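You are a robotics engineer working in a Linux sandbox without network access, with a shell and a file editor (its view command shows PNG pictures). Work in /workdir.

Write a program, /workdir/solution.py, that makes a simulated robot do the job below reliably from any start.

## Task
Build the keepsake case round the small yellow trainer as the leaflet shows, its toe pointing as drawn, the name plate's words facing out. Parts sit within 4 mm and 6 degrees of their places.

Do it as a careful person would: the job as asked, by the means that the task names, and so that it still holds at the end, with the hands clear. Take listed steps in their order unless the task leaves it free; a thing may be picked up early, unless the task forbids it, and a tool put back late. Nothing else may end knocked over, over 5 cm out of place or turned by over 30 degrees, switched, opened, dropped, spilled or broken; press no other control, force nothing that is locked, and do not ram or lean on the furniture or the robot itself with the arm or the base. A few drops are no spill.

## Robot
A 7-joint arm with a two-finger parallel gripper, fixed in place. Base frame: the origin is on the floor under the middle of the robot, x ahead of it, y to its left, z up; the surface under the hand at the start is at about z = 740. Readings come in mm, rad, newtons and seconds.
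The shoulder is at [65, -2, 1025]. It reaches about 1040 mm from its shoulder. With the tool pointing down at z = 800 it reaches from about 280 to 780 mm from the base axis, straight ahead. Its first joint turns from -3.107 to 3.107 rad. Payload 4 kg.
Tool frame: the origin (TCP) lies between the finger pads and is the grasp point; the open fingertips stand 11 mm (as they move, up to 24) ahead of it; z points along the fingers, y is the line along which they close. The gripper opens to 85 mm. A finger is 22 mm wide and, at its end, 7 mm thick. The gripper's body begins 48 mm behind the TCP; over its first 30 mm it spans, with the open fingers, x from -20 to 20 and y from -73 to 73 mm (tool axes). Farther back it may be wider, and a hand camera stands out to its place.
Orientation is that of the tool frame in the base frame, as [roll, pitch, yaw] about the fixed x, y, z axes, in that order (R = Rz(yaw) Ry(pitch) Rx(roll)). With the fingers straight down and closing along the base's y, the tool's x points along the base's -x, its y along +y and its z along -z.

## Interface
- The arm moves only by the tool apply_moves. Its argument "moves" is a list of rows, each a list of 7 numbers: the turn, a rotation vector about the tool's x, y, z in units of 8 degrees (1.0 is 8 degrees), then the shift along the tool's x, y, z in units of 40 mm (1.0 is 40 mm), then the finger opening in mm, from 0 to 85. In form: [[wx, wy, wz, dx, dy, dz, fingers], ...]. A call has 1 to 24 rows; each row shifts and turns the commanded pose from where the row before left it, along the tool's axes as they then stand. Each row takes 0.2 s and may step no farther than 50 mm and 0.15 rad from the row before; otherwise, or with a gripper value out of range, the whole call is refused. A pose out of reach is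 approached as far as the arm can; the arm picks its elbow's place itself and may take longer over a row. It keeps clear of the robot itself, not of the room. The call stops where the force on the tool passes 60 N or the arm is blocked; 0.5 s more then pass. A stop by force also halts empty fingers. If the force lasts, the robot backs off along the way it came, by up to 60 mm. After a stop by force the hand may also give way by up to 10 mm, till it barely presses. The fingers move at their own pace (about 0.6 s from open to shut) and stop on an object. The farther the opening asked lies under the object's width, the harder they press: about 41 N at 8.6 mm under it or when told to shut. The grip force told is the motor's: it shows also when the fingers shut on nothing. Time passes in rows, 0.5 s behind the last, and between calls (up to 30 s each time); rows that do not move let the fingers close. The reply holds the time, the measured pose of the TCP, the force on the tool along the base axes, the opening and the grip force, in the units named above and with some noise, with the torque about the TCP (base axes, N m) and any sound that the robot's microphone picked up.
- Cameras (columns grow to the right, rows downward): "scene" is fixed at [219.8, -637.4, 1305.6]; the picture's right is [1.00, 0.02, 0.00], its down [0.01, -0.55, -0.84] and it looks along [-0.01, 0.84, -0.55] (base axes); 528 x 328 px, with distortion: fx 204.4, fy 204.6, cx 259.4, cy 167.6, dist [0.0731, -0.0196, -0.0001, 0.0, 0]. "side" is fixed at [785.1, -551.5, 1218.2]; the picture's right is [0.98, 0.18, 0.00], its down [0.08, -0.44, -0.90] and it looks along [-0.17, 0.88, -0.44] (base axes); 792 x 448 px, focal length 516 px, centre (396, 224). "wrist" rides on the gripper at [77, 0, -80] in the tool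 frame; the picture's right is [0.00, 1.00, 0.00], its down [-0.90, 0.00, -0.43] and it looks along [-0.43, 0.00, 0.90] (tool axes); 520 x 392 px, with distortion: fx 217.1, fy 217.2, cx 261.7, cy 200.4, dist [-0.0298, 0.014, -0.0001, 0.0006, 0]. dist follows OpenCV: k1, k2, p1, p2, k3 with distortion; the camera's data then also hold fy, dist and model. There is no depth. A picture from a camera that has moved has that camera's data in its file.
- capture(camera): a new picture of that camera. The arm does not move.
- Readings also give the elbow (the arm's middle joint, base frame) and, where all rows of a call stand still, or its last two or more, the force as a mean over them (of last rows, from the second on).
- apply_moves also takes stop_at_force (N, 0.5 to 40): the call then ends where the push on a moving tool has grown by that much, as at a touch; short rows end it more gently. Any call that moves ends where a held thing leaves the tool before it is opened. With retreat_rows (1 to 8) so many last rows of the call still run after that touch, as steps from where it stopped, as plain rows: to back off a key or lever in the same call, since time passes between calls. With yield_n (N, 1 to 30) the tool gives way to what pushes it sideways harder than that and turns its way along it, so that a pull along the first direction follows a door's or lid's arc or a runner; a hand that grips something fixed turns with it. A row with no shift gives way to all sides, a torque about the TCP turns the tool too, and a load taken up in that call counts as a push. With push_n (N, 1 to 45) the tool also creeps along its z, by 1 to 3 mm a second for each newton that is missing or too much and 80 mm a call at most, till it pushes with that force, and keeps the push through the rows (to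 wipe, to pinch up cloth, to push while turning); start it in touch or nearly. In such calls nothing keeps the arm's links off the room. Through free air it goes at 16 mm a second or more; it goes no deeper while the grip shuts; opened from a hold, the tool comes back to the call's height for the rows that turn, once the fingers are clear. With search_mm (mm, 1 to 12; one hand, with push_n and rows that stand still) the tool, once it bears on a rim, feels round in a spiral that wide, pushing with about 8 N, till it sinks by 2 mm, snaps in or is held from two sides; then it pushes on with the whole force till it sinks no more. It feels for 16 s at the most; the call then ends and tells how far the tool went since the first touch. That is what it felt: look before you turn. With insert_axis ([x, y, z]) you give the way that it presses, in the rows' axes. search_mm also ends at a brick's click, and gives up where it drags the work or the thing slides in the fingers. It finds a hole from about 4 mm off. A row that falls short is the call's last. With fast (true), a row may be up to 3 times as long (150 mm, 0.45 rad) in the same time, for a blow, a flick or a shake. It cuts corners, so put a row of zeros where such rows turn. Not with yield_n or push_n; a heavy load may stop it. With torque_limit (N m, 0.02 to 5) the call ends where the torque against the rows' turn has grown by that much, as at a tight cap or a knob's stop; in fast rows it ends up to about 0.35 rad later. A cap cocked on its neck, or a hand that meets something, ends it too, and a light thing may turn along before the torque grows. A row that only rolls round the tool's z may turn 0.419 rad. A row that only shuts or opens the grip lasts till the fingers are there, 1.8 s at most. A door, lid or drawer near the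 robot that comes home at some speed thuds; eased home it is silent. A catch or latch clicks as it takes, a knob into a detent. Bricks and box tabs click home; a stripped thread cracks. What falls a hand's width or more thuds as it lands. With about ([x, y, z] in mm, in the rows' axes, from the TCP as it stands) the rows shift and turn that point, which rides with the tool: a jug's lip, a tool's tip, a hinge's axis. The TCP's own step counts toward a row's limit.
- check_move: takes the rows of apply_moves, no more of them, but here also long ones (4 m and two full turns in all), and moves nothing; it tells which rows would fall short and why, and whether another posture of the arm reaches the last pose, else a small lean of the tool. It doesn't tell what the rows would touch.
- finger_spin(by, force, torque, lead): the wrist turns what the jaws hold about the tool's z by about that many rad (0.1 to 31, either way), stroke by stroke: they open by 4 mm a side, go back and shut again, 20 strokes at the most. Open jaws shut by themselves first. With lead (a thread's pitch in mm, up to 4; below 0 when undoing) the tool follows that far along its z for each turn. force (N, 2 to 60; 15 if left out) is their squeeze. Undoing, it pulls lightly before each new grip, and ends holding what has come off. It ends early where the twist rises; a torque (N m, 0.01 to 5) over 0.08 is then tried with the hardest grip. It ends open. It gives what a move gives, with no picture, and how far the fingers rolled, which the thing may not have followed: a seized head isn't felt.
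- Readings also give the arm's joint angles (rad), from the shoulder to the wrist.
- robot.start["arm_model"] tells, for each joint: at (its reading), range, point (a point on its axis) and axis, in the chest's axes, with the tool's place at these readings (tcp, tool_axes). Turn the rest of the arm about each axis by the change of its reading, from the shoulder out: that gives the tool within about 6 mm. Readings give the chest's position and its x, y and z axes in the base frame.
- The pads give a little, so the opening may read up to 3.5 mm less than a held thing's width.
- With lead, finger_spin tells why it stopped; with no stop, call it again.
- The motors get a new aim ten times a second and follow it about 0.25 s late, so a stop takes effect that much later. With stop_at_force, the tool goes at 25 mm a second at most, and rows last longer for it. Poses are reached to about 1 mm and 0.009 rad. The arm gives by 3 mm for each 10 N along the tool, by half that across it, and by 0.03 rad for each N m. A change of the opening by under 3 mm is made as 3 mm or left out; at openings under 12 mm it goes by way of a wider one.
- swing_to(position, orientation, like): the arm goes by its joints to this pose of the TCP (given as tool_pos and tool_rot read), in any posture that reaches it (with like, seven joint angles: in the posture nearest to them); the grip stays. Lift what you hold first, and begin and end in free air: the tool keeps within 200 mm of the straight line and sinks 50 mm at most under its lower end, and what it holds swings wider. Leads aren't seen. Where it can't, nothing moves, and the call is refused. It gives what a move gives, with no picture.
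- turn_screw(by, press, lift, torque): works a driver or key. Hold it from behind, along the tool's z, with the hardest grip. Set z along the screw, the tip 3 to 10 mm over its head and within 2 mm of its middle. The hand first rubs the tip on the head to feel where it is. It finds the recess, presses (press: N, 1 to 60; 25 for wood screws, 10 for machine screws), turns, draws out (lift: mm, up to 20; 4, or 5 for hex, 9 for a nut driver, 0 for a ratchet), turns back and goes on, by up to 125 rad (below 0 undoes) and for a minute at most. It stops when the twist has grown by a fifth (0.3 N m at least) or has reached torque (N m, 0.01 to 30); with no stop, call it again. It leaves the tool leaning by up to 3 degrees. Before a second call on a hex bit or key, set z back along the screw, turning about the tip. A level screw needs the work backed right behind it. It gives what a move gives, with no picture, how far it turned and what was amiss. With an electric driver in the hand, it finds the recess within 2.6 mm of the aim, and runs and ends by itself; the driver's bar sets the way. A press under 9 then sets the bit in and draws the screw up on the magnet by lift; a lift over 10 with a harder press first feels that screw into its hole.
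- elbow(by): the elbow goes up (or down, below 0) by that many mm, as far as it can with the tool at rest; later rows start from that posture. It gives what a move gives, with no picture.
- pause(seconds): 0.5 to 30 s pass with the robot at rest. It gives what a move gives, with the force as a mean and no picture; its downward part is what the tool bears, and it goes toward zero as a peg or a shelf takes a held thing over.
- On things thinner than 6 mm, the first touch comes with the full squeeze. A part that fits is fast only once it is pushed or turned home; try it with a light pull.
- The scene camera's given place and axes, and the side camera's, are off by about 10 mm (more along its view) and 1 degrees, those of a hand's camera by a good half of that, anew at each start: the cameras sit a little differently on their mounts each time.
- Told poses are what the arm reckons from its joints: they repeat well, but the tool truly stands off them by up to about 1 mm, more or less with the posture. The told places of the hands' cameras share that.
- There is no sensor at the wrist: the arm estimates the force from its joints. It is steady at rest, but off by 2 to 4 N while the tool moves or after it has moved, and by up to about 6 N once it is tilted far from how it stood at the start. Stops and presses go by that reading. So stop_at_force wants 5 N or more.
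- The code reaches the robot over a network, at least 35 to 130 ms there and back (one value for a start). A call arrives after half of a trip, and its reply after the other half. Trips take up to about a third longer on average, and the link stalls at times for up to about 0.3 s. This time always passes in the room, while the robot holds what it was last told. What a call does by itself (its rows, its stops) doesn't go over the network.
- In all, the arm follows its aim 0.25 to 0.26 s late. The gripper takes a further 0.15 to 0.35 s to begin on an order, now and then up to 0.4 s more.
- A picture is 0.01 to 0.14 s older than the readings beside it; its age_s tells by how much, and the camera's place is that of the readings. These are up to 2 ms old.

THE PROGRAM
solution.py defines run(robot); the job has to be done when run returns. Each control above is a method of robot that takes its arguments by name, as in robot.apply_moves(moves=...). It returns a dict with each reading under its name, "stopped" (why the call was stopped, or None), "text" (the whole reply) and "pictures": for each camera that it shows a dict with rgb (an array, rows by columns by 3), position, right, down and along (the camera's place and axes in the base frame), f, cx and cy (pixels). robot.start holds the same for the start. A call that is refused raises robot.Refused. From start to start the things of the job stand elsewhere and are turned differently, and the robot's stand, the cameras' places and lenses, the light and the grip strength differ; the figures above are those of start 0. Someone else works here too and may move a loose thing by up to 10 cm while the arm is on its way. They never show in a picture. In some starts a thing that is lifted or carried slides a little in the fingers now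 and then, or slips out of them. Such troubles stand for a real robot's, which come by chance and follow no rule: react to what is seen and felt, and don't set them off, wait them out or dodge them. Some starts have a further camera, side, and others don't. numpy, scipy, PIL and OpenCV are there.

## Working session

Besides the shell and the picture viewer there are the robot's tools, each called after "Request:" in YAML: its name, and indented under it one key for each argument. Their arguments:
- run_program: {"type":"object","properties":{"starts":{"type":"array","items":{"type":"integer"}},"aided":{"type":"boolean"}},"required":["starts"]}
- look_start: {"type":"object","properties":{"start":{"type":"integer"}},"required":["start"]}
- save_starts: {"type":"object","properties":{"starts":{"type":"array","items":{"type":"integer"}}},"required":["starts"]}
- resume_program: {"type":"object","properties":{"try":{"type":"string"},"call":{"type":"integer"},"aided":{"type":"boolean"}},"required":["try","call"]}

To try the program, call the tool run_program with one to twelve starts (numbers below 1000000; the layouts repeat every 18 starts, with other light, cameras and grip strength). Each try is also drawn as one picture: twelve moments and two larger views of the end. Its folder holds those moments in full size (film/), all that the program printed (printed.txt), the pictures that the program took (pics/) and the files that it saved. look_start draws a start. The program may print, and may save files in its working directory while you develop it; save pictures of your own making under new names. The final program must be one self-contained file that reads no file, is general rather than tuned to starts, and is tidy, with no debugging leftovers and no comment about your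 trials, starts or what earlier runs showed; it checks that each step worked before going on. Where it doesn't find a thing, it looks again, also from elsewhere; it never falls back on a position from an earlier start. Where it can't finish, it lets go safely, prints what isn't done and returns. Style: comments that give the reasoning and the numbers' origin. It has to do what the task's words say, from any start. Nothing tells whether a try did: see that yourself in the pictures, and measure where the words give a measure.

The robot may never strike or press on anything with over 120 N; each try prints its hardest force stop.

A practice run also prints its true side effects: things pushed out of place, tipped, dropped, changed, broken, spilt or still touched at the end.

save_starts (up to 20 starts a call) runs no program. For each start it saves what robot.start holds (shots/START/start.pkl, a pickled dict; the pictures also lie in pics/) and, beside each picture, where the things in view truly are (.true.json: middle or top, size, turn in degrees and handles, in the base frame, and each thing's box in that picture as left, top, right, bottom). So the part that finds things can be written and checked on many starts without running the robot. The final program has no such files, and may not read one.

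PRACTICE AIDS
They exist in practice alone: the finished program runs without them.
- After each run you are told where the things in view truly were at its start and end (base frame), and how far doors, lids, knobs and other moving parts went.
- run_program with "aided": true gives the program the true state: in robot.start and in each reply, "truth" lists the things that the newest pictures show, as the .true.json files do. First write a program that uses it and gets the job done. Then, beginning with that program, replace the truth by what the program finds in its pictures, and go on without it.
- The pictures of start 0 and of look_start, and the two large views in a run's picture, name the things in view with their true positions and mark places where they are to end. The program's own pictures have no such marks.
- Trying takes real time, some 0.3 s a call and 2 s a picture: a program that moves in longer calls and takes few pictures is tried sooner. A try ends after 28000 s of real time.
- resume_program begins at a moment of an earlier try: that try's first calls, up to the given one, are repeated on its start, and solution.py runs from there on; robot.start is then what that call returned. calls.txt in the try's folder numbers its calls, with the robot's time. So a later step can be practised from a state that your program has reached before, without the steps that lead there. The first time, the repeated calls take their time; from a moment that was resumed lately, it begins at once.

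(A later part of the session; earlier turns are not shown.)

Request:
run_program:
  starts: [18,20,21,22,25,26,28,31,32,33,34,35]
  aided: true

```text
start 18: the program ran to its end; ended at 649 s after 346 calls; force stops 0; side effects: none; picture: runs/014_start18/film.png
truly, at the start (base frame, mm): oak case base middle [534.0, 333.0, 750.0], turned -147.0 degrees; case back wall middle [300.0, 584.0, 809.0], turned 48.0 degrees; grooved post middle [664.0, 127.0, 809.0], turned -46.0 degrees; grooved post middle [706.0, 84.0, 809.0], turned -46.0 degrees; small yellow trainer middle [780.0, 195.0, 785.0], turned 44.0 degrees; short pane middle [356.0, 440.0, 799.0], turned 48.0 degrees; short pane middle [449.0, 544.0, 799.0], turned 48.0 degrees; long pane middle [350.0, 539.0, 799.0], turned 48.0 degrees; name plate middle [647.0, 69.0, 764.0], turned -46.0 degrees; oak case lid middle [804.0, 0.0, 766.0], turned -135.0 degrees
truly, at the end (base frame, mm): oak case base middle [521.0, 323.0, 750.0], turned -148.0 degrees; case back wall middle [553.0, 272.0, 804.0], turned -148.0 degrees; grooved post middle [596.0, 417.0, 805.0], turned -148.0 degrees; grooved post middle [405.0, 296.0, 804.0], turned -58.0 degrees; small yellow trainer middle [526.0, 316.0, 797.0], turned -149.0 degrees; short pane middle [623.0, 375.0, 810.0], turned 122.0 degrees; short pane middle [432.0, 254.0, 810.0], turned 122.0 degrees; long pane middle [500.0, 356.0, 810.0], turned 32.0 degrees; name plate middle [486.0, 379.0, 767.0], turned -148.0 degrees; oak case lid middle [527.0, 315.0, 870.0], turned -148.0 degrees; leaflet middle [822.0, 495.0, 873.0], turned -35.0 degrees; pane rack middle [352.0, 538.0, 753.0], turned -42.0 degrees; case lid board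 middle [791.0, 104.0, 752.0], turned -46.0 degrees
SLID back wall [ 4.83  0.    0.44 -0.    0.7  -0.  ]
The case is built.
cpu 38

start 20: the program ran to its end; ended at 322 s after 155 calls; force stops 0; side effects: none; picture: runs/014_start20/film.png
truly, at the start (base frame, mm): oak case base middle [589.0, 336.0, 750.0], turned 56.0 degrees; case back wall middle [369.0, 552.0, 809.0], turned 41.0 degrees; grooved post middle [669.0, 122.0, 809.0], turned -46.0 degrees; grooved post middle [710.0, 78.0, 809.0], turned -46.0 degrees; small yellow trainer middle [784.0, 189.0, 785.0], turned 44.0 degrees; short pane middle [405.0, 402.0, 799.0], turned 41.0 degrees; short pane middle [512.0, 493.0, 799.0], turned 41.0 degrees; long pane middle [413.0, 501.0, 799.0], turned 41.0 degrees; name plate middle [651.0, 64.0, 764.0], turned -46.0 degrees; oak case lid middle [915.0, 26.0, 767.0], turned 82.0 degrees; pane rack middle [414.0, 499.0, 753.0], turned -49.0 degrees
truly, at the end (base frame, mm): oak case base middle [556.0, 314.0, 750.0], turned 63.0 degrees; case back wall middle [502.0, 341.0, 804.0], turned 63.0 degrees; grooved post middle [541.0, 196.0, 804.0], turned 64.0 degrees; grooved post middle [710.0, 79.0, 809.0], turned -43.0 degrees; small yellow trainer middle [784.0, 189.0, 785.0], turned 44.0 degrees; short pane middle [405.0, 402.0, 799.0], turned 41.0 degrees; short pane middle [512.0, 493.0, 799.0], turned 41.0 degrees; long pane middle [413.0, 501.0, 799.0], turned 41.0 degrees; name plate middle [651.0, 64.0, 764.0], turned -46.0 degrees; oak case lid middle [915.0, 26.0, 767.0], turned 82.0 degrees; case lid board middle [795.0, 97.0, 752.0], turned -46.0 degrees
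Trouble with the right post: a swing was refused (it found no way there; nothing moved).
Trouble with the right post: a swing was refused (it found no way there; nothing moved).
Trouble with the right post: a swing was refused (it found no way there; nothing moved).
Trouble with the right post: a swing was refused (it found no way there; nothing moved).
Trouble with the right post: a swing was refused (it found no way there; nothing moved).
Trouble with the right post: a swing was refused (it found no way there; nothing moved).
Stopped: the right post could not be put in. Not in place: right post, trainer, left pane, right pane, long pane, name plate, lid.
cpu 35

start 21: the program ran to its end; ended at 952 s after 485 calls; force stops 0; side effects: none; picture: runs/014_start21/film.png
truly, at the start (base frame, mm): oak case base middle [609.0, 335.0, 750.0], turned -133.0 degrees; case back wall middle [354.0, 511.0, 809.0], turned 58.0 degrees; grooved post middle [687.0, 67.0, 809.0], turned -36.0 degrees; grooved post middle [736.0, 32.0, 809.0], turned -36.0 degrees; small yellow trainer middle [789.0, 154.0, 785.0], turned 54.0 degrees; short pane middle [435.0, 379.0, 799.0], turned 58.0 degrees; short pane middle [509.0, 498.0, 799.0], turned 58.0 degrees; long pane middle [412.0, 475.0, 799.0], turned 58.0 degrees; name plate middle [680.0, 7.0, 764.0], turned -36.0 degrees; oak case lid middle [915.0, 2.0, 767.0], turned -156.0 degrees; pane rack middle [414.0, 474.0, 753.0], turned -32.0 degrees
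truly, at the end (base frame, mm): oak case base middle [588.0, 325.0, 750.0], turned -117.0 degrees; case back wall middle [642.0, 298.0, 804.0], turned -117.0 degrees; grooved post middle [604.0, 444.0, 804.0], turned -117.0 degrees; grooved post middle [501.0, 243.0, 804.0], turned -27.0 degrees; small yellow trainer middle [596.0, 322.0, 797.0], turned -118.0 degrees; short pane middle [649.0, 421.0, 810.0], turned -27.0 degrees; short pane middle [545.0, 220.0, 810.0], turned -27.0 degrees; long pane middle [553.0, 344.0, 810.0], turned 63.0 degrees; name plate middle [515.0, 358.0, 755.0], turned -117.0 degrees; oak case lid middle [915.0, 2.0, 767.0], turned -156.0 degrees; pane rack middle [414.0, 474.0, 753.0], turned -32.0 degrees; leaflet middle [873.0, 459.0, 873.0], turned -50.0 degrees; case lid board middle [816.0, 67.0, 752.0], turned -36.0 degrees
SLID back wall [ 0.42  0.    3.93  0.   -0.3  -0.  ]
SLID name plate [ 3.6   0.   -1.16 -0.    2.18  0.  ]
Trouble with the name plate: the name plate does not go in.
SLID name plate [ 4.41  0.   -2.24  0.    3.81 -0.  ]
Trouble with the name plate: the name plate is not seen in its place.
Trouble with the name plate: the name plate is not where the kit keeps it.
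Trouble with the name plate: the name plate is not where the kit keeps it.
Trouble with the name plate: the name plate is not where the kit keeps it.
Trouble with the name plate: the name plate is not where the kit keeps it.
Stopped: the name plate could not be put in. Not in place: name plate, lid.
cpu 53

start 22: the program ran to its end; ended at 335 s after 168 calls; force stops 0; side effects: none; picture: runs/014_start22/film.png
truly, at the start (base frame, mm): oak case base middle [568.0, 385.0, 750.0], turned 44.0 degrees; case back wall middle [358.0, 606.0, 809.0], turned 42.0 degrees; grooved post middle [643.0, 194.0, 809.0], turned -38.0 degrees; grooved post middle [690.0, 158.0, 809.0], turned -38.0 degrees; small yellow trainer middle [747.0, 278.0, 785.0], turned 52.0 degrees; short pane middle [399.0, 457.0, 799.0], turned 42.0 degrees; short pane middle [503.0, 551.0, 799.0], turned 42.0 degrees; long pane middle [404.0, 556.0, 799.0], turned 42.0 degrees; name plate middle [634.0, 134.0, 764.0], turned -38.0 degrees; oak case lid middle [822.0, 73.0, 765.0], turned -138.0 degrees; pane rack middle [405.0, 555.0, 753.0], turned -48.0 degrees
truly, at the end (base frame, mm): oak case base middle [538.0, 362.0, 750.0], turned 63.0 degrees; case back wall middle [484.0, 390.0, 804.0], turned 63.0 degrees; grooved post middle [521.0, 244.0, 804.0], turned 63.0 degrees; grooved post middle [690.0, 158.0, 809.0], turned -41.0 degrees; small yellow trainer middle [747.0, 278.0, 785.0], turned 52.0 degrees; short pane middle [399.0, 457.0, 799.0], turned 42.0 degrees; short pane middle [503.0, 551.0, 799.0], turned 42.0 degrees; long pane middle [404.0, 556.0, 799.0], turned 42.0 degrees; name plate middle [634.0, 134.0, 764.0], turned -38.0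 degrees; oak case lid middle [822.0, 73.0, 765.0], turned -138.0 degrees; case lid board middle [772.0, 190.0, 752.0], turned -38.0 degrees
SLID left post [-0.78  0.    2.58 -0.    0.64 -0.  ]
Trouble with the right post: a swing was refused (it found no way there; nothing moved).
Trouble with the right post: a swing was refused (it found no way there; nothing moved).
slipped right post [681.44 156.74 982.76   0.09  -0.03 -43.22] [689.94 158.95 867.36   0.     0.   -43.09]
Trouble with the right post: the right post slipped out of the fingers.
Trouble with the right post: a swing was refused (it found no way there; nothing moved).
Trouble with the right post: a swing was refused (it found no way there; nothing moved).
Trouble with the right post: a swing was refused (it found no way there; nothing moved).
Stopped: the right post could not be put in. Not in place: right post, trainer, left pane, right pane, long pane, name plate, lid.
cpu 35

start 25: the program ran to its end; ended at 1083 s after 544 calls; force stops 0; side effects: none; picture: runs/014_start25/film.png
truly, at the start (base frame, mm): oak case base middle [597.0, 330.0, 750.0], turned -135.0 degrees; case back wall middle [353.0, 561.0, 809.0], turned 44.0 degrees; grooved post middle [650.0, 114.0, 809.0], turned -49.0 degrees; grooved post middle [690.0, 69.0, 809.0], turned -49.0 degrees; small yellow trainer middle [769.0, 176.0, 785.0], turned 41.0 degrees; short pane middle [398.0, 413.0, 799.0], turned 44.0 degrees; short pane middle [499.0, 510.0, 799.0], turned 44.0 degrees; long pane middle [400.0, 512.0, 799.0], turned 44.0 degrees; name plate middle [630.0, 57.0, 764.0], turned -49.0 degrees; oak case lid middle [817.0, 36.0, 767.0], turned 41.0 degrees; case lid board middle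 [776.0, 84.0, 752.0], turned -49.0 degrees
truly, at the end (base frame, mm): oak case base middle [595.0, 330.0, 750.0], turned -113.0 degrees; case back wall middle [651.0, 306.0, 804.0], turned -113.0 degrees; grooved post middle [603.0, 449.0, 804.0], turned -113.0 degrees; grooved post middle [515.0, 241.0, 804.0], turned -23.0 degrees; small yellow trainer middle [606.0, 325.0, 797.0], turned -113.0 degrees; short pane middle [650.0, 430.0, 810.0], turned -23.0 degrees; short pane middle [562.0, 222.0, 810.0], turned -23.0 degrees; long pane middle [559.0, 345.0, 810.0], turned 67.0 degrees; name plate middle [517.0, 368.0, 752.0], turned -113.0 degrees; oak case lid middle [606.0, 325.0, 870.0], turned 67.0 degrees
SLID left post [-0.03 -0.    0.88  0.    1.72  0.  ]
Trouble with the left post: the left post does not go in.
SLID left post [ 0.38 -0.   -0.3   0.   -6.29  0.  ]
Trouble with the trainer: a swing was refused (it found no way there; nothing moved).
Trouble with the trainer: a swing was refused (it found no way there; nothing moved).
Trouble with the trainer: a swing was refused (it found no way there; nothing moved).
Trouble with the trainer: a swing was refused (it found no way there; nothing moved).
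SLID name plate [ 8.36 -0.   -8.09  0.    9.78 -0.  ]
Trouble with the lid: the base is not to be found.
Trouble with the lid: the base is not to be found.
Trouble with the lid: the base is not to be found.
Trouble with the lid: the base is not to be found.
Trouble with the lid: the base is not to be found.
Trouble with the lid: the base is not to be found.
Stopped: the lid could not be put in. Not in place: lid.
cpu 61

start 26: the program ran to its end; ended at 810 s after 440 calls; force stops 0; side effects: none; picture: runs/014_start26/film.png
truly, at the start (base frame, mm): oak case base middle [607.0, 282.0, 750.0], turned 70.0 degrees; case back wall middle [360.0, 518.0, 809.0], turned 56.0 degrees; grooved post middle [705.0, 70.0, 809.0], turned -46.0 degrees; grooved post middle [747.0, 27.0, 809.0], turned -46.0 degrees; small yellow trainer middle [820.0, 138.0, 785.0], turned 44.0 degrees; short pane middle [434.0, 383.0, 799.0], turned 56.0 degrees; short pane middle [513.0, 498.0, 799.0], turned 56.0 degrees; long pane middle [416.0, 480.0, 799.0], turned 56.0 degrees; name plate middle [688.0, 12.0, 764.0], turned -46.0 degrees; oak case lid middle [952.0, -16.0, 767.0], turned -62.0 degrees; pane rack middle [418.0, 479.0, 753.0], turned -34.0 degrees
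truly, at the end (base frame, mm): oak case base middle [573.0, 263.0, 750.0], turned 70.0 degrees; case back wall middle [516.0, 284.0, 804.0], turned 71.0 degrees; grooved post middle [573.0, 144.0, 804.0], turned 72.0 degrees; grooved post middle [648.0, 357.0, 804.0], turned 159.0 degrees; small yellow trainer middle [564.0, 267.0, 797.0], turned 70.0 degrees; short pane middle [525.0, 160.0, 810.0], turned -20.0 degrees; short pane middle [601.0, 374.0, 810.0], turned -20.0 degrees; long pane middle [610.0, 250.0, 810.0], turned 71.0 degrees; name plate middle [699.0, 22.0, 756.0], turned -46.0 degrees; oak case lid middle [952.0, -16.0, 767.0], turned -62.0 degrees; case lid board middle [832.0, 47.0, 752.0], turned -46.0 degrees
SLID left post [ 0.62  0.    3.96 -0.   -1.06 -0.  ]
SLID name plate [ 4.03 -0.   -5.43  0.    9.51  0.  ]
Trouble with the name plate: the name plate does not go in.
SLID name plate [ 1.95 -0.    1.98 -0.   10.32  0.  ]
Trouble with the name plate: the name plate does not go in.
Trouble with the name plate: the name plate is no longer where it was seen.
Trouble with the name plate: the name plate is no longer where it was seen.
Trouble with the name plate: the name plate is no longer where it was seen.
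Trouble with the name plate: the name plate is no longer where it was seen.
Stopped: the name plate could not be put in. Not in place: name plate, lid.
cpu 39

start 28: the program ran to its end; ended at 695 s after 384 calls; force stops 0; side effects: none; picture: runs/014_start28/film.png
truly, at the start (base frame, mm): oak case base middle [515.0, 301.0, 750.0], turned -152.0 degrees; case back wall middle [267.0, 556.0, 809.0], turned 46.0 degrees; grooved post middle [592.0, 132.0, 809.0], turned -42.0 degrees; grooved post middle [636.0, 92.0, 809.0], turned -42.0 degrees; small yellow trainer middle [702.0, 208.0, 785.0], turned 48.0 degrees; short pane middle [319.0, 410.0, 799.0], turned 46.0 degrees; short pane middle [416.0, 511.0, 799.0], turned 46.0 degrees; long pane middle [317.0, 509.0, 799.0], turned 46.0 degrees; name plate middle [578.0, 73.0, 764.0], turned -42.0 degrees; oak case lid middle [865.0, 72.0, 767.0], turned -14.0 degrees; pane rack middle [318.0, 508.0, 753.0], turned -44.0 degrees
truly, at the end (base frame, mm): oak case base middle [515.0, 301.0, 750.0], turned -152.0 degrees; case back wall middle [544.0, 248.0, 804.0], turned -152.0 degrees; grooved post middle [597.0, 389.0, 804.0], turned -152.0 degrees; grooved post middle [397.0, 283.0, 804.0], turned -62.0 degrees; small yellow trainer middle [520.0, 292.0, 797.0], turned -152.0 degrees; short pane middle [621.0, 344.0, 810.0], turned 118.0 degrees; short pane middle [416.0, 511.0, 799.0], turned 46.0 degrees; long pane middle [317.0, 509.0, 799.0], turned 46.0 degrees; name plate middle [578.0, 73.0, 764.0], turned -42.0 degrees; oak case lid middle [865.0, 72.0, 767.0], turned -14.0 degrees; case lid board middle [720.0, 118.0, 752.0], turned -42.0 degrees; pane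 rack middle [318.0, 508.0, 753.0], turned -44.0 degrees; leaflet middle [742.0, 497.0, 873.0], turned -48.0 degrees
Trouble with the trainer: the trainer is no longer where it was seen.
Trouble with the left pane: the left pane is not seen in its place.
Trouble with the left pane: the left pane is not seen in its place.
Trouble with the left pane: the left pane is not seen in its place.
Trouble with the left pane: the left pane is not seen in its place.
Trouble with the left pane: the left pane is not seen in its place.
Trouble with the left pane: the left pane is not seen in its place.
Stopped: the left pane could not be put in. Not in place: left pane, right pane, long pane, name plate, lid.
cpu 42

start 31: the program ran to its end; ended at 685 s after 359 calls; force stops 0; side effects: none; picture: runs/014_start31/film.png
truly, at the start (base frame, mm): oak case base middle [461.0, 404.0, 750.0], turned -51.0 degrees; case back wall middle [231.0, 684.0, 809.0], turned 36.0 degrees; grooved post middle [548.0, 217.0, 809.0], turned -43.0 degrees; grooved post middle [592.0, 176.0, 809.0], turned -43.0 degrees; small yellow trainer middle [659.0, 291.0, 785.0], turned 47.0 degrees; short pane middle [255.0, 531.0, 799.0], turned 36.0 degrees; short pane middle [368.0, 613.0, 799.0], turned 36.0 degrees; long pane middle [271.0, 629.0, 799.0], turned 36.0 degrees; name plate middle [534.0, 158.0, 764.0], turned -43.0 degrees; oak case lid middle [819.0, 144.0, 764.0], turned -94.0 degrees; case lid board middle [676.0, 201.0, 752.0], turned -43.0 degrees
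truly, at the end (base frame, mm): oak case base middle [461.0, 404.0, 750.0], turned -51.0 degrees; case back wall middle [508.0, 442.0, 804.0], turned -51.0 degrees; grooved post middle [359.0, 467.0, 804.0], turned -51.0 degrees; grooved post middle [501.0, 291.0, 804.0], turned 39.0 degrees; small yellow trainer middle [470.0, 411.0, 797.0], turned -51.0 degrees; short pane middle [397.0, 498.0, 810.0], turned 39.0 degrees; short pane middle [436.0, 318.0, 762.0], turned 122.0 degrees; long pane middle [271.0, 629.0, 799.0], turned 36.0 degrees; name plate middle [534.0, 158.0, 764.0], turned -43.0 degrees; oak case lid middle [819.0, 144.0, 764.0], turned -94.0 degrees; pane rack middle [272.0, 627.0, 753.0], turned -54.0 degrees
SLID back wall [-1.02 -0.    6.52 -0.    0.08  0.  ]
Trouble with the trainer: the trainer is not seen in its place.
slipped right pane [ 536.88  339.5  1003.22    0.34   -0.     38.67] [368.88 611.89 848.42   0.     0.    36.17]
Trouble with the right pane: the right pane slipped out of the fingers.
Trouble with the right pane: the right pane is not where the kit keeps it.
Trouble with the right pane: the right pane is not where the kit keeps it.
Trouble with the right pane: the right pane is not where the kit keeps it.
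Trouble with the right pane: the right pane is not where the kit keeps it.
Trouble with the right pane: the right pane is not where the kit keeps it.
Stopped: the right pane could not be put in. Not in place: right pane, long pane, name plate, lid.
cpu 49

start 32: the program ran to its end; ended at 449 s after 216 calls; force stops 0; side effects: none; picture: runs/014_start32/film.png
truly, at the start (base frame, mm): oak case base middle [487.0, 189.0, 750.0], turned 40.0 degrees; case back wall middle [250.0, 453.0, 809.0], turned 42.0 degrees; grooved post middle [565.0, 8.0, 809.0], turned -49.0 degrees; grooved post middle [605.0, -37.0, 809.0], turned -49.0 degrees; small yellow trainer middle [684.0, 71.0, 785.0], turned 41.0 degrees; short pane middle [290.0, 303.0, 799.0], turned 42.0 degrees; short pane middle [394.0, 397.0, 799.0], turned 42.0 degrees; long pane middle [295.0, 402.0, 799.0], turned 42.0 degrees; name plate middle [546.0, -50.0, 764.0], turned -49.0 degrees; oak case lid middle [783.0, -80.0, 767.0], turned -149.0 degrees; case lid board middle [691.0, -21.0, 752.0], turned -49.0 degrees
truly, at the end (base frame, mm): oak case base middle [487.0, 189.0, 750.0], turned 40.0 degrees; case back wall middle [448.0, 235.0, 805.0], turned 40.0 degrees; grooved post middle [565.0, 8.0, 809.0], turned -49.0 degrees; grooved post middle [605.0, -37.0, 809.0], turned -49.0 degrees; small yellow trainer middle [684.0, 71.0, 785.0], turned 41.0 degrees; short pane middle [290.0, 303.0, 799.0], turned 42.0 degrees; short pane middle [394.0, 397.0, 799.0], turned 42.0 degrees; long pane middle [295.0, 402.0, 799.0], turned 42.0 degrees; name plate middle [546.0, -50.0, 764.0], turned -49.0 degrees; oak case lid middle [783.0, -80.0, 767.0],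 turned -149.0 degrees; case lid board middle [691.0, -21.0, 752.0], turned -49.0 degrees; leaflet middle [725.0, 351.0, 873.0], turned -45.0 degrees
Trouble with the left post: the left post is not where the kit keeps it.
Trouble with the left post: the left post is not where the kit keeps it.
Trouble with the left post: the left post is not where the kit keeps it.
Trouble with the left post: the left post is not where the kit keeps it.
Trouble with the left post: the left post is not where the kit keeps it.
Trouble with the left post: the left post is not where the kit keeps it.
Stopped: the left post could not be put in. Not in place: left post, right post, trainer, left pane, right pane, long pane, name plate, lid.
cpu 51

start 33: the program ran to its end; ended at 1026 s after 523 calls; force stops 0; side effects: none; picture: runs/014_start33/film.png
truly, at the start (base frame, mm): oak case base middle [413.0, 326.0, 750.0], turned -114.0 degrees; case back wall middle [165.0, 571.0, 809.0], turned 51.0 degrees; grooved post middle [481.0, 155.0, 809.0], turned -45.0 degrees; grooved post middle [524.0, 113.0, 809.0], turned -45.0 degrees; small yellow trainer middle [595.0, 225.0, 785.0], turned 45.0 degrees; short pane middle [229.0, 430.0, 799.0], turned 51.0 degrees; short pane middle [317.0, 539.0, 799.0], turned 51.0 degrees; long pane middle [218.0, 528.0, 799.0], turned 51.0 degrees; name plate middle [465.0, 97.0, 764.0], turned -45.0 degrees; oak case lid middle [690.0, 57.0, 767.0], turned -120.0 degrees; pane rack middle [220.0, 527.0, 753.0], turned -39.0 degrees
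truly, at the end (base frame, mm): oak case base middle [414.0, 327.0, 750.0], turned -114.0 degrees; case back wall middle [469.0, 302.0, 804.0], turned -114.0 degrees; grooved post middle [424.0, 446.0, 804.0], turned -114.0 degrees; grooved post middle [332.0, 239.0, 804.0], turned -24.0 degrees; small yellow trainer middle [424.0, 322.0, 797.0], turned -113.0 degrees; short pane middle [470.0, 425.0, 810.0], turned -24.0 degrees; short pane middle [377.0, 220.0, 810.0], turned -24.0 degrees; long pane middle [378.0, 343.0, 810.0], turned 66.0 degrees; name plate middle [353.0, 353.0, 767.0], turned -114.0 degrees; oak case lid middle [425.0, 330.0, 875.0], turned -114.0 degrees; leaflet middle [639.0, 537.0, 873.0], turned -37.0 degrees
Trouble with the left pane: the left pane is not seen in its place.
Trouble with the left pane: the left pane is not seen in its place.
Trouble with the left pane: the left pane is not seen in its place.
Trouble with the lid: the base is not to be found.
Trouble with the lid: the base is not to be found.
Trouble with the lid: the base is not to be found.
Trouble with the lid: the base is not to be found.
Trouble with the lid: the base is not to be found.
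Trouble with the lid: the base is not to be found.
Stopped: the lid could not be put in. Not in place: lid.
cpu 63

start 34: the program ran to its end; ended at 800 s after 408 calls; force stops 0; side effects: none; picture: runs/014_start34/film.png
truly, at the start (base frame, mm): oak case base middle [526.0, 241.0, 750.0], turned -101.0 degrees; case back wall middle [306.0, 513.0, 809.0], turned 54.0 degrees; grooved post middle [634.0, 83.0, 809.0], turned -45.0 degrees; grooved post middle [677.0, 40.0, 809.0], turned -45.0 degrees; small yellow trainer middle [748.0, 153.0, 785.0], turned 45.0 degrees; short pane middle [377.0, 376.0, 799.0], turned 54.0 degrees; short pane middle [459.0, 490.0, 799.0], turned 54.0 degrees; long pane middle [361.0, 474.0, 799.0], turned 54.0 degrees; name plate middle [618.0, 24.0, 764.0], turned -45.0 degrees; oak case lid middle [890.0, -6.0, 767.0], turned 151.0 degrees
truly, at the end (base frame, mm): oak case base middle [526.0, 241.0, 750.0], turned -101.0 degrees; case back wall middle [586.0, 230.0, 804.0], turned -101.0 degrees; grooved post middle [508.0, 359.0, 804.0], turned -99.0 degrees; grooved post middle [467.0, 137.0, 804.0], turned -12.0 degrees; small yellow trainer middle [538.0, 239.0, 797.0], turned -100.0 degrees; short pane middle [558.0, 350.0, 810.0], turned -11.0 degrees; short pane middle [517.0, 128.0, 810.0], turned -11.0 degrees; long pane middle [488.0, 248.0, 810.0], turned 79.0 degrees; name plate middle [630.0, 38.0, 756.0], turned -39.0 degrees; oak case lid middle [890.0, -6.0, 767.0], turned 151.0 degrees; case lid board middle [762.0, 62.0, 752.0], turned -45.0 degrees
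SLID right post [-0.14 -0.    2.58  0.    0.82  0.  ]
slipped name plate [618.06  24.15 807.51   0.03  -0.24 -44.79] [618.39  24.52 779.21   0.     0.   -44.85]
Trouble with the name plate: the name plate slipped out of the fingers.
SLID name plate [ 2.34 -0.   -1.86  0.    6.25 -0.  ]
Trouble with the name plate: the name plate does not go in.
Trouble with the name plate: the name plate is no longer where it was seen.
Trouble with the name plate: the name plate is no longer where it was seen.
Trouble with the name plate: the name plate is no longer where it was seen.
Trouble with the name plate: the name plate is no longer where it was seen.
Stopped: the name plate could not be put in. Not in place: name plate, lid.
cpu 43

start 35: the program ran to its end; ended at 661 s after 342 calls; force stops 0; side effects: none; picture: runs/014_start35/film.png
truly, at the start (base frame, mm): oak case base middle [425.0, 230.0, 750.0], turned -138.0 degrees; case back wall middle [226.0, 471.0, 809.0], turned 39.0 degrees; grooved post middle [566.0, 23.0, 809.0], turned -50.0 degrees; grooved post middle [605.0, -23.0, 809.0], turned -50.0 degrees; small yellow trainer middle [685.0, 83.0, 785.0], turned 40.0 degrees; short pane middle [259.0, 320.0, 799.0], turned 39.0 degrees; short pane middle [367.0, 408.0, 799.0], turned 39.0 degrees; long pane middle [269.0, 418.0, 799.0], turned 39.0 degrees; name plate middle [545.0, -34.0, 764.0], turned -50.0 degrees; oak case lid middle [758.0, -118.0, 767.0], turned 46.0 degrees; leaflet middle [686.0, 423.0, 873.0], turned -42.0 degrees; pane rack middle [270.0, 417.0, 753.0], turned -51.0 degrees
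truly, at the end (base frame, mm): oak case base middle [425.0, 231.0, 750.0], turned -138.0 degrees; case back wall middle [466.0, 185.0, 804.0], turned -139.0 degrees; grooved post middle [484.0, 335.0, 804.0], turned -138.0 degrees; grooved post middle [315.0, 185.0, 804.0], turned -49.0 degrees; small yellow trainer middle [432.0, 223.0, 797.0], turned -138.0 degrees; short pane middle [518.0, 297.0, 810.0], turned -48.0 degrees; short pane middle [367.0, 408.0, 799.0], turned 39.0 degrees; long pane middle [269.0, 418.0, 799.0], turned 39.0 degrees; name plate middle [545.0, -34.0, 764.0], turned -50.0 degrees; oak case lid middle [758.0, -118.0, 767.0], turned 46.0 degrees; pane rack middle [270.0, 417.0, 753.0], turned -51.0 degrees; leaflet middle [686.0, 423.0, 873.0], turned -42.0 degrees; case lid board middle [691.0, -9.0, 752.0], turned -50.0 degrees
Trouble with the left pane: the left pane is not seen in its place.
Trouble with the left pane: the left pane is not seen in its place.
Trouble with the left pane: the left pane is not seen in its place.
Trouble with the left pane: the left pane is not seen in its place.
Trouble with the left pane: the left pane is not seen in its place.
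Trouble with the left pane: the left pane is not seen in its place.
Stopped: the left pane could not be put in. Not in place: left pane, right pane, long pane, name plate, lid.
cpu 39
```

```bash
cd /workdir && cat > dev/lg.sh <<'EOF'
#!/bin/bash
# lg.sh run pattern [n]
grep -E "$2" /workdir/runs/$1/log.txt | sed -e 's/±\[[^]]*\]//g' -e 's/  */ /g' -e 's/TRUE-EST/E/g' -e 's/\[ /[/g' | cut -c1-${4:-210} | head -${3:-60}
EOF
chmod +x dev/lg.sh; echo 32; dev/lg.sh 014_start32 "post|board" 10; echo 35; dev/lg.sh 014_start35 "placed: left pane|home: left pane" 6; echo 28;  dev/lg.sh 014_start28 "placed: left pane|home: left pane" 4; echo 33; dev/lg.sh 014_start33 "lid|confirm: base|again" 200 | tail -22 | head -12; echo; for s in 18 20 21 22 25 26 28 31 33 34 35; do dev/lg.sh 014_start$s "brass"; done
```

```text
32
 20.8 v3 survey: {'base': (array([483., 199., 41.]), 0.9), 'rack': (array([298., 401., 41.]), 0.91), 'board': (array([691., -17., 133.]), 0.87), 'leaflet': (array([656., 288., -45.]), 0.98), 'trainer': (array([
 61.5 v7 twins: board [0.99]
 61.5 v7 settled: board {sup 0.99/0.98 n286 d [-0. -0. -0.1 0. 0. -0. ] E[0.8 -0.1 -0.3 yaw -0.5 tilt 0]}
 140.8 v13 confirm: board {sup 0.93/0.92 n41 d [0.8 0.3 0. 0. 0. 0. ] E[-0.0 -0.4 -0.3 yaw -0.5 tilt 0]}
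 140.8 v13 twins: left post [0.33, 0.31, 0.34, 0.38]
 140.8 v13 located: left post {sup 0.33/0.33 n39 d [1.8 -0.2 -0. 0. 0. 0.2] E[146.8 145.5 -0.5 yaw -0.8 tilt 0]}
 154.7 v15 twins: board [0.94]
 154.7 v15 found again: board {sup 0.94/0.89 n130 d [0. -0. -0.1 0. 0. -0. ] E[0.3 0.0 -0.2 yaw -0.5 tilt 0]}
 158.2 v16 confirm: board {sup 0.90/0.88 n41 d [0.4 0.2 0.1 0. 0. -0.1] E[-0.1 -0.2 -0.3 yaw -0.5 tilt 0]}
 158.2 v16 twins: left post [0.13, 0.29, 0.38, 0.19]
35
 373.1 v32 home: left pane -0.3 [-1.3 -0.5 5.5]
 381.1 v33 placed: left pane {sup 0.51/0.51 n65 d [0. 0.8 0.3 -4.2 0. 0. ] E[0.2 -3.3 -0.4 yaw -0.7 tilt 0]} [-0. 8.14 0.02 -4.22 0. 0.01]
 388.1 v34 placed: left pane {sup 0.63/0.63 n89 d [0. 1. 0.2 -4. 0. -0. ] E[-0.1 -3.6 -0.3 yaw -0.5 tilt 0]} [0. 7.97 -0.06 -4. -0. -0.04]
 427.9 v38 home: left pane 0.5 [-2.9 0.5 4.9]
 435.9 v39 placed: left pane {sup 0.55/0.55 n65 d [-0. 0.8 0.3 -4.3 0. 0.1] E[1.3 -4.1 -0.5 yaw 0.2 tilt 0]} [-0.01 8.2 0.02 -4.26 -0. 0.09]
 442.9 v40 placed: left pane {sup 0.69/0.69 n89 d [-0. 1. 0.3 -4.2 0. 0. ] E[1.3 -4.1 -0.5 yaw 0.3 tilt 0]} [-0. 8.27 0.04 -4.18 0. 0.03]
28
 418.5 v39 home: left pane -0.5 [-0.7 -0.8 3.3]
 426.5 v40 placed: left pane {sup 0.50/0.50 n66 d [-0. -0.7 0.2 1.7 0. -0.1] E[-0.8 2.5 -0.3 yaw 0.3 tilt 0]} [-0. -3.67 0.17 1.7 -0. -0.14]
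 433.2 v41 placed: left pane {sup 0.62/0.62 n90 d [-0. -0.6 0.2 1.9 0. -0.2] E[-1.1 2.2 -0.3 yaw 0.3 tilt 0]} [-0.01 -3.96 0.19 1.92 -0. -0.22]
 470.9 v45 home: left pane 0.7 [-1.6 -0.4 3. ]
33
Trouble with the lid: the base is not to be found.
 862.9 v84 confirm: base {sup 0.00/0.00 n0 d [0. 0. 0. 0. 0. 0.] E[-55.4 -2.1 -0.5 yaw 0.4 tilt 0]}
 873.2 v86 found again: base {sup 0.35/0.35 n80 d [-0.2 -0.1 -0. 0. 0. 0. ] E[-30.8 11.5 -0.5 yaw -0.3 tilt 0]}
 887.4 v88 found again: base {sup 0.18/0.00 n135 d [-0. -0. 0. 0. 0. 0.] E[14.4 -1.9 -0.5 yaw -0.2 tilt 0]}
Trouble with the lid: the base is not to be found.
 897.6 v89 confirm: base {sup 0.00/0.00 n0 d [0. 0. 0. 0. 0. 0.] E[-55.4 -2.1 -0.5 yaw 0.4 tilt 0]}
 908.0 v91 found again: base {sup 0.30/0.00 n81 d [-0. 0. -0. 0. 0. -0.1] E[-14.0 11.9 -0.5 yaw -0.4 tilt 0]}
 921.9 v93 found again: base {sup 0.14/0.00 n198 d [-0. 3.3 0. 0. 0. 1.6] E[13.4 -11.4 -0.6 yaw 0.4 tilt 0]}
Trouble with the lid: the base is not to be found.
 932.1 v94 confirm: base {sup 0.00/0.00 n0 d [0. 0. 0. 0. 0. 0.] E[-55.4 -2.1 -0.5 yaw 0.4 tilt 0]}
 942.4 v96 found again: base {sup 0.30/0.00 n81 d [-0. 0. -0. 0. 0. -0.1] E[-14.0 12.6 -0.5 yaw -0.4 tilt 0]}
 956.5 v98 found again: base {sup 0.20/0.05 n132 d [-1.9 0. 0. 0. 0. 0.1] E[18.8 -2.4 -0.5 yaw -0.3 tilt 0]}

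 510.3 v44 brass: -1.0 0.2 [0.02 -186.28 246.87]
 500.6 v45 brass: -1.0 0.2 [-0.66 -179.23 250.67]
 734.0 v53 brass: -1.0 0.2 [0.74 -194.17 272.49]
 467.9 v44 brass: -1.0 0.2 [0.41 -188.12 269.47]
 732.8 v49 brass: -1.0 1.0 [0.12 -216.14 239.88]
 753.9 v51 brass: -1.0 1.0 [-0.17 -214.21 239.48]
 774.8 v53 brass: -1.0 1.0 [-1.02 -231.21 225.73]
 795.4 v55 brass: -1.0 1.0 [-0.78 -229.5 227.07]
 661.3 v62 brass: -1.0 0.2 [0.79 -194.73 302.57]
 466.0 v44 brass: -1.0 0.2 [-0.18 -180.15 262.09]
 495.2 v47 brass: -1.0 0.2 [-0.5 -181.4 257.41]
 667.2 v54 brass: -1.0 0.7 [1.99 -189.37 246.29]
 689.3 v56 brass: -1.0 0.7 [4.58 -183.91 248.33]
 737.3 v61 brass: -1.0 0.7 [-2.42 -191.73 243.03]
 785.1 v66 brass: -1.0 0.7 [-0.2 -193.53 242.17]
```

```bash
cd /workdir && echo 34; dev/lg.sh 014_start34 "plate|apply_moves|swing" 70 230 | grep -v "entry\|twins" | tail -32; echo 22; dev/lg.sh 014_start22 "right post|apply_moves|swing" 14 200
```

```text
34
SLID name plate [2.34 -0. -1.86 0. 6.25 -0. ]
 529.4 v50 SLID: name plate [2.34 -0. -1.86 0. 6.25 -0. ]
 [apply_moves] 534.7 stopped=stopped in row 8: the force on the tool changed by as much as was asked; the commanded pose now lies on the row's line, as far along as the tool got sound=None F=[-0.6, -1.3, 2.0] gap=60.1
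 [apply_moves] 539.7 stopped=stopped in row 8: the force on the tool changed by as much as was asked; the commanded pose now lies on the row's line, as far along as the tool got sound=None F=[0.3, -1.3, 1.3] gap=60.1
 [apply_moves] 544.6 stopped=stopped in row 7: the force on the tool changed by as much as was asked; the commanded pose now lies on the row's line, as far along as the tool got sound=None F=[0.3, -0.9, 1.6] gap=60.1
 [apply_moves] 549.6 stopped=stopped in row 8: the force on the tool changed by as much as was asked; the commanded pose now lies on the row's line, as far along as the tool got sound=None F=[-0.3, -1.1, 1.4] gap=60.1
 [apply_moves] 554.4 stopped=stopped in row 7: the force on the tool changed by as much as was asked; the commanded pose now lies on the row's line, as far along as the tool got sound=None F=[1.0, -1.2, 1.1] gap=60.1
 [apply_moves] 559.3 stopped=stopped in row 8: the force on the tool changed by as much as was asked; the commanded pose now lies on the row's line, as far along as the tool got sound=None F=[0.7, -0.8, 1.5] gap=60.1
 [apply_moves] 564.2 stopped=stopped in row 7: the force on the tool changed by as much as was asked; the commanded pose now lies on the row's line, as far along as the tool got sound=None F=[-1.5, -1.1, 0.7] gap=60.1
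 [apply_moves] 569.1 stopped=stopped in row 7: the force on the tool changed by as much as was asked; the commanded pose now lies on the row's line, as far along as the tool got sound=None F=[-0.5, -0.7, 1.1] gap=60.1
 [apply_moves] 574.1 stopped=stopped in row 8: the force on the tool changed by as much as was asked; the commanded pose now lies on the row's line, as far along as the tool got sound=None F=[-0.3, -0.9, 0.8] gap=60.1
 [apply_moves] 579.0 stopped=stopped in row 8: the force on the tool changed by as much as was asked; the commanded pose now lies on the row's line, as far along as the tool got sound=None F=[0.0, -1.9, 0.5] gap=60.1
 [apply_moves] 584.1 stopped=stopped in row 8: the force on the tool changed by as much as was asked; the commanded pose now lies on the row's line, as far along as the tool got sound=None F=[-0.4, -2.0, 1.5] gap=60.1
 [apply_moves] 589.0 stopped=stopped in row 8: the force on the tool changed by as much as was asked; the commanded pose now lies on the row's line, as far along as the tool got sound=None F=[0.1, -0.5, 1.7] gap=60.1
 [apply_moves] 593.9 stopped=stopped in row 7: the force on the tool changed by as much as was asked; the commanded pose now lies on the row's line, as far along as the tool got sound=None F=[-0.1, -1.6, 0.6] gap=60.1
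 [apply_moves] 598.9 stopped=stopped in row 8: the force on the tool changed by as much as was asked; the commanded pose now lies on the row's line, as far along as the tool got sound=None F=[-0.4, -1.6, 0.0] gap=60.1
 [apply_moves] 603.2 stopped=stopped in row 5: the force on the tool changed by as much as was asked; the commanded pose now lies on the row's line, as far along as the tool got sound=None F=[-0.5, -0.3, 0.2] gap=60.1
 [apply_moves] 607.9 stopped=stopped in row 6: the force on the tool changed by as much as was asked; the commanded pose now lies on the row's line, as far along as the tool got sound=None F=[-0.5, 0.1, 0.9] gap=60.1
 [apply_moves] 612.7 stopped=stopped in row 6: the force on the tool changed by as much as was asked; the commanded pose now lies on the row's line, as far along as the tool got sound=None F=[0.4, -0.4, 1.3] gap=60.1
Trouble with the name plate: the name plate does not go in.
 [apply_moves] 629.7 stopped=stopped in row 11: the force on the tool changed by as much as was asked; the commanded pose now lies on the row's line, as far along as the tool got sound=None F=[0.5, -0.7, 0.6] gap=60.1
 TRUTH NEW name plate [630.0, 38.0, 756.0] -39.0 107 was [461.0, 253.0, 787.0] -100.0
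 641.1 v51 located: name plate {sup 0.47/0.47 n91 d [0.1 0. -0.1 -0.3 0. 0. ] E[-1.6 18.1 -7.4 yaw 5.8 tilt 107]}
 667.2 v54 located: name plate {sup 0.59/0.59 n92 d [0.3 0.1 0. -0.5 0. 0. ] E[0.1 17.9 -7.8 yaw 6.1 tilt 107]}
 667.2 v54 plan: name plate 2.8 [-0. 0. 1.52 127.28 127.28 0. ]
 680.0 v55 before the grip: name plate {sup 0.53/0.53 n165 d [0. 0. 0.1 0.3 0. -0. ] E[0.1 17.9 -8.0 yaw 6.1 tilt 107]} {sup 0.45/0.45 n71 d [-0. 0. 0. 0.1 0. -0. ] E[0.1 17.9 -8.1 yaw 6.1 tilt 107]}
Trouble with the name plate: the name plate is no longer where it was seen.
 689.3 v56 located: name plate {sup 0.57/0.55 n90 d [-0.1 -0. 0. 0.1 0. -0. ] E[2.1 18.4 -8.0 yaw 6.0 tilt 107]}
 689.3 v56 plan: name plate 2.8 [-0. 0. 1.52 127.28 127.28 0. ]
 701.7 v57 before the grip: name plate {sup 0.49/0.49 n160 d [-0. 0.1 0. -1.2 0. -0. ] E[2.1 18.2 -7.7 yaw 6.0 tilt 107]} {sup 0.42/0.42 n74 d [0.4 -0.1 0. -0.3 0. -0. ] E[1.7 18.3 -7.6 yaw 6.1 tilt 107]}
Trouble with the name plate: the name plate is no longer where it was seen.
 711.1 v58 located: name plate {sup 0.49/0.49 n92 d [-0.4 0. -0.1 -0.4 0. 0.1] E[-0.1 18.1 -7.3 yaw 5.8 tilt 107]}
22
 193.9 v18 twins: right post [0.77, 0.73, 0.63, 0.62]
 193.9 v18 located: right post {sup 0.77/0.75 n104 d [-0. 0. 0.1 0. 0. -0. ] E[-0.5 -0.1 -0.7 yaw -0.2 tilt 0]}
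 193.9 v18 plan: right post 5.3 [2.16 0. -9.77 179.32 -0. -15.69]
 203.2 v19 before the grip: right post {sup 0.87/0.76 n308 d [-0.2 0.5 0.5 0. 0. -2.2] E[-0.2 -0.7 -1.2 yaw 2.0 tilt 0]} {sup 0.93/0.69 n212 d [0.2 0.2 0.3 0. 0. -1.1] E[-0.4 -0.8 -1.5 yaw 3.1 tilt 0]
 209.4 v20 gripped: right post 18.0 [-0.01 -0. -0.44 -0. -0.09 0. ] {sup 0.91/0.91 n152 d [0.9 -0.1 -1. 0.3 -0.2 0.5] E[-1.2 -0.5 -1.0 yaw 0.3 tilt 0]} believed E[-0.3 -0.3 -0.2 yaw -0.2 tilt 0]
 211.0 v20 plan: right post 4.2 [2.16 0. -9.77 179.32 -0. -15.69]
Trouble with the right post: a swing was refused (it found no way there; nothing moved).
 213.6 v20 plan: right post 4.2 [2.16 0. -9.77 179.32 -0. -15.69]
Trouble with the right post: a swing was refused (it found no way there; nothing moved).
 234.5 v21 twins: right post [0.8, 0.74, 0.69, 0.81]
 234.5 v21 located: right post {sup 0.80/0.80 n100 d [-0.1 0.1 0.1 0. 0. -0.7] E[0.4 -0.6 -0.7 yaw 0.3 tilt 0]}
 234.5 v21 plan: right post 5.1 [2.16 0. -9.77 179.32 -0. -15.69]
 243.6 v22 before the grip: right post {sup 0.87/0.73 n307 d [-0.2 0.1 0.2 0. 0. -2.8] E[0.7 -0.6 -0.9 yaw 3.1 tilt 0]} {sup 0.92/0.62 n212 d [0.5 0.1 0.4 0. 0. -0.7] E[0.2 -0.7 -1.3 yaw 3.8 tilt 0]}
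 249.8 v23 gripped: right post 18.0 [-0.08 -0. 0.13 -0. 0.08 -0. ] {sup 0.87/0.50 n147 d [0.1 0. -4. 0.3 1.6 0.4] E[-1.2 -0.5 -3.7 yaw -0.3 tilt 0]} believed E[0.7 -0.3 0.1 yaw -0.8 tilt 0]
```

```bash
cd /workdir && echo 31; dev/lg.sh 014_start31 "." 400 250 | grep -A8 "gripped: right pane" | cut -c1-250; echo 22;  dev/lg.sh 014_start22 "." 400 250 | grep -A8 "249.8 v23 gripped"; echo 34; dev/lg.sh 014_start34 "." 400 250 | grep -A4 "gripped: name" | head -12; head -3 runs/014_start31/calls.txt; grep -n "" runs/014_start31/calls.txt | awk -F'[ :]+' '$0 ~ /./' | sed -n 262,285p | cut -c1-200
```

```text
31
 411.3 v42 gripped: right pane 2.7 [0.28 0. -0.16 0. 0.2 0. ] {sup 0.80/0.72 n76 d [0.2 -0.1 -0.6 0. -0. 0.2] E[0.1 -0.1 -0.0 yaw -0.2 tilt 0]} believed E[0.2 0.0 0.6 yaw -0.3 tilt 0]
 413.0 v42 plan: right pane 1.8 [-2.25 0. -12.21 179.32 0. 15.69]
 [swing_to] 418.5 stopped=the held thing left the tool; the commanded pose is now the measured one sound=None F=[0.2, -1.0, 0.7] gap=0.0
slipped right pane [536.88 339.5 1003.22 0.34 -0. 38.67] [368.88 611.89 848.42 0. 0. 36.17]
 418.5 v42 slipped: right pane [536.88 339.5 1003.22 0.34 -0. 38.67] [368.88 611.89 848.42 0. 0. 36.17]
Trouble with the right pane: the right pane slipped out of the fingers.
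 TRUTH NEW short pane [436.0, 318.0, 762.0] 122.0 91 was [397.0, 498.0, 810.0] 39.0
 423.4 v43 confirm: rack {sup 1.00/1.00 n60 d [-0.1 -0.2 -0.2 0. 0. 0. ] E[1.2 -0.6 -0.3 yaw -0.2 tilt 0]}
 423.4 v43 twins: right pane [0.36]
22
 249.8 v23 gripped: right post 18.0 [-0.08 -0. 0.13 -0. 0.08 -0. ] {sup 0.87/0.50 n147 d [0.1 0. -4. 0.3 1.6 0.4] E[-1.2 -0.5 -3.7 yaw -0.3 tilt 0]} believed E[0.7 -0.3 0.1 yaw -0.8 tilt 0]
 251.4 v23 plan: right post 4.2 [2.16 0. -9.77 179.32 -0. -15.69]
 [apply_moves] 253.5 stopped=stopped in row 8: the held thing left the tool; the commanded pose is now the measured one sound=None F=[0.2, -1.8, 1.0] gap=2.5
slipped right post [681.44 156.74 982.76 0.09 -0.03 -43.22] [689.94 158.95 867.36 0. 0. -43.09]
 253.5 v23 slipped: right post [681.44 156.74 982.76 0.09 -0.03 -43.22] [689.94 158.95 867.36 0. 0. -43.09]
Trouble with the right post: the right post slipped out of the fingers.
 260.2 v24 confirm: board {sup 1.00/1.00 n30 d [0.5 -0.3 -0. 0. 0. 0. ] E[-0.4 0.1 -0.5 yaw -0.4 tilt 0]}
 260.2 v24 twins: right post [0.8, 0.73, 0.64, 0.74]
 260.2 v24 located: right post {sup 0.80/0.80 n103 d [0. 0. 0.1 0. 0. 0.5] E[-0.3 -0.3 -0.6 yaw 0.3 tilt 0]}
34
 484.5 v46 gripped: name plate 60.1 [-0.2 0. 0.06 0. -0.11 0. ] {sup 0.94/0.94 n63 d [1.2 -0. -2.5 -0.1 2.2 0. ] E[0.1 -2.3 -2.6 yaw -0.2 tilt 0]} believed E[0.1 -0.6 -0.2 yaw -0.2 tilt 0]
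 [apply_moves] 486.1 stopped=stopped in row 5: the held thing left the tool; the commanded pose is now the measured one sound=None F=[0.6, -0.6, -0.9] gap=45.6
slipped name plate [618.06 24.15 807.51 0.03 -0.24 -44.79] [618.39 24.52 779.21 0. 0. -44.85]
 486.1 v46 slipped: name plate [618.06 24.15 807.51 0.03 -0.24 -44.79] [618.39 24.52 779.21 0. 0. -44.85]
Trouble with the name plate: the name plate slipped out of the fingers.
--
 513.2 v49 gripped: name plate 60.1 [-0.03 0. -0.05 -0. 0.11 0. ] {sup 0.94/0.94 n63 d [1.3 0.1 -2.7 0. 2.2 -0. ] E[0.1 -2.2 -2.8 yaw 0.1 tilt 0]} believed E[0.1 -0.4 -0.1 yaw 0.1 tilt 0]
 514.9 v49 plan: name plate 2.7 [-0. 0. 1.52 127.28 127.28 0. ]
 529.4 v50 in hand: name plate [2.34 -0. -1.86 0. 6.25 -0. ] {sup 0.89/0.89 n61 d [3.6 0. -4.6 0.1 8.4 -0. ] E[-0.2 -6.4 -4.3 yaw 0.6 tilt 0]} believed E[-0.2 -0.6 -0.5 yaw 0.6 tilt 0]
SLID name plate [2.34 -0. -1.86 0. 6.25 -0. ]
 529.4 v50 SLID: name plate [2.34 -0. -1.86 0. 6.25 -0. ]
1 8.7 s swing_to
2 9.8 s pause
3 9.8 s capture
262:262 494.2 s pause
263:263 494.2 s capture
264:264 500.7 s swing_to
265:265 501.8 s pause
266:266 501.8 s capture
267:267 507.2 s swing_to
268:268 508.3 s pause
269:269 508.4 s capture
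270:270 510.7 s swing_to
271:271 511.8 s pause
272:272 511.8 s capture
273:273 518.3 s swing_to
274:274 519.4 s pause
275:275 519.4 s capture
276:276 524.8 s swing_to
277:277 525.8 s pause
278:278 525.9 s capture
279:279 528.4 s swing_to
280:280 529.4 s pause
281:281 529.5 s capture
282:282 536.0 s swing_to
283:283 537.1 s pause
284:284 537.1 s capture
285:285 542.5 s swing_to
```

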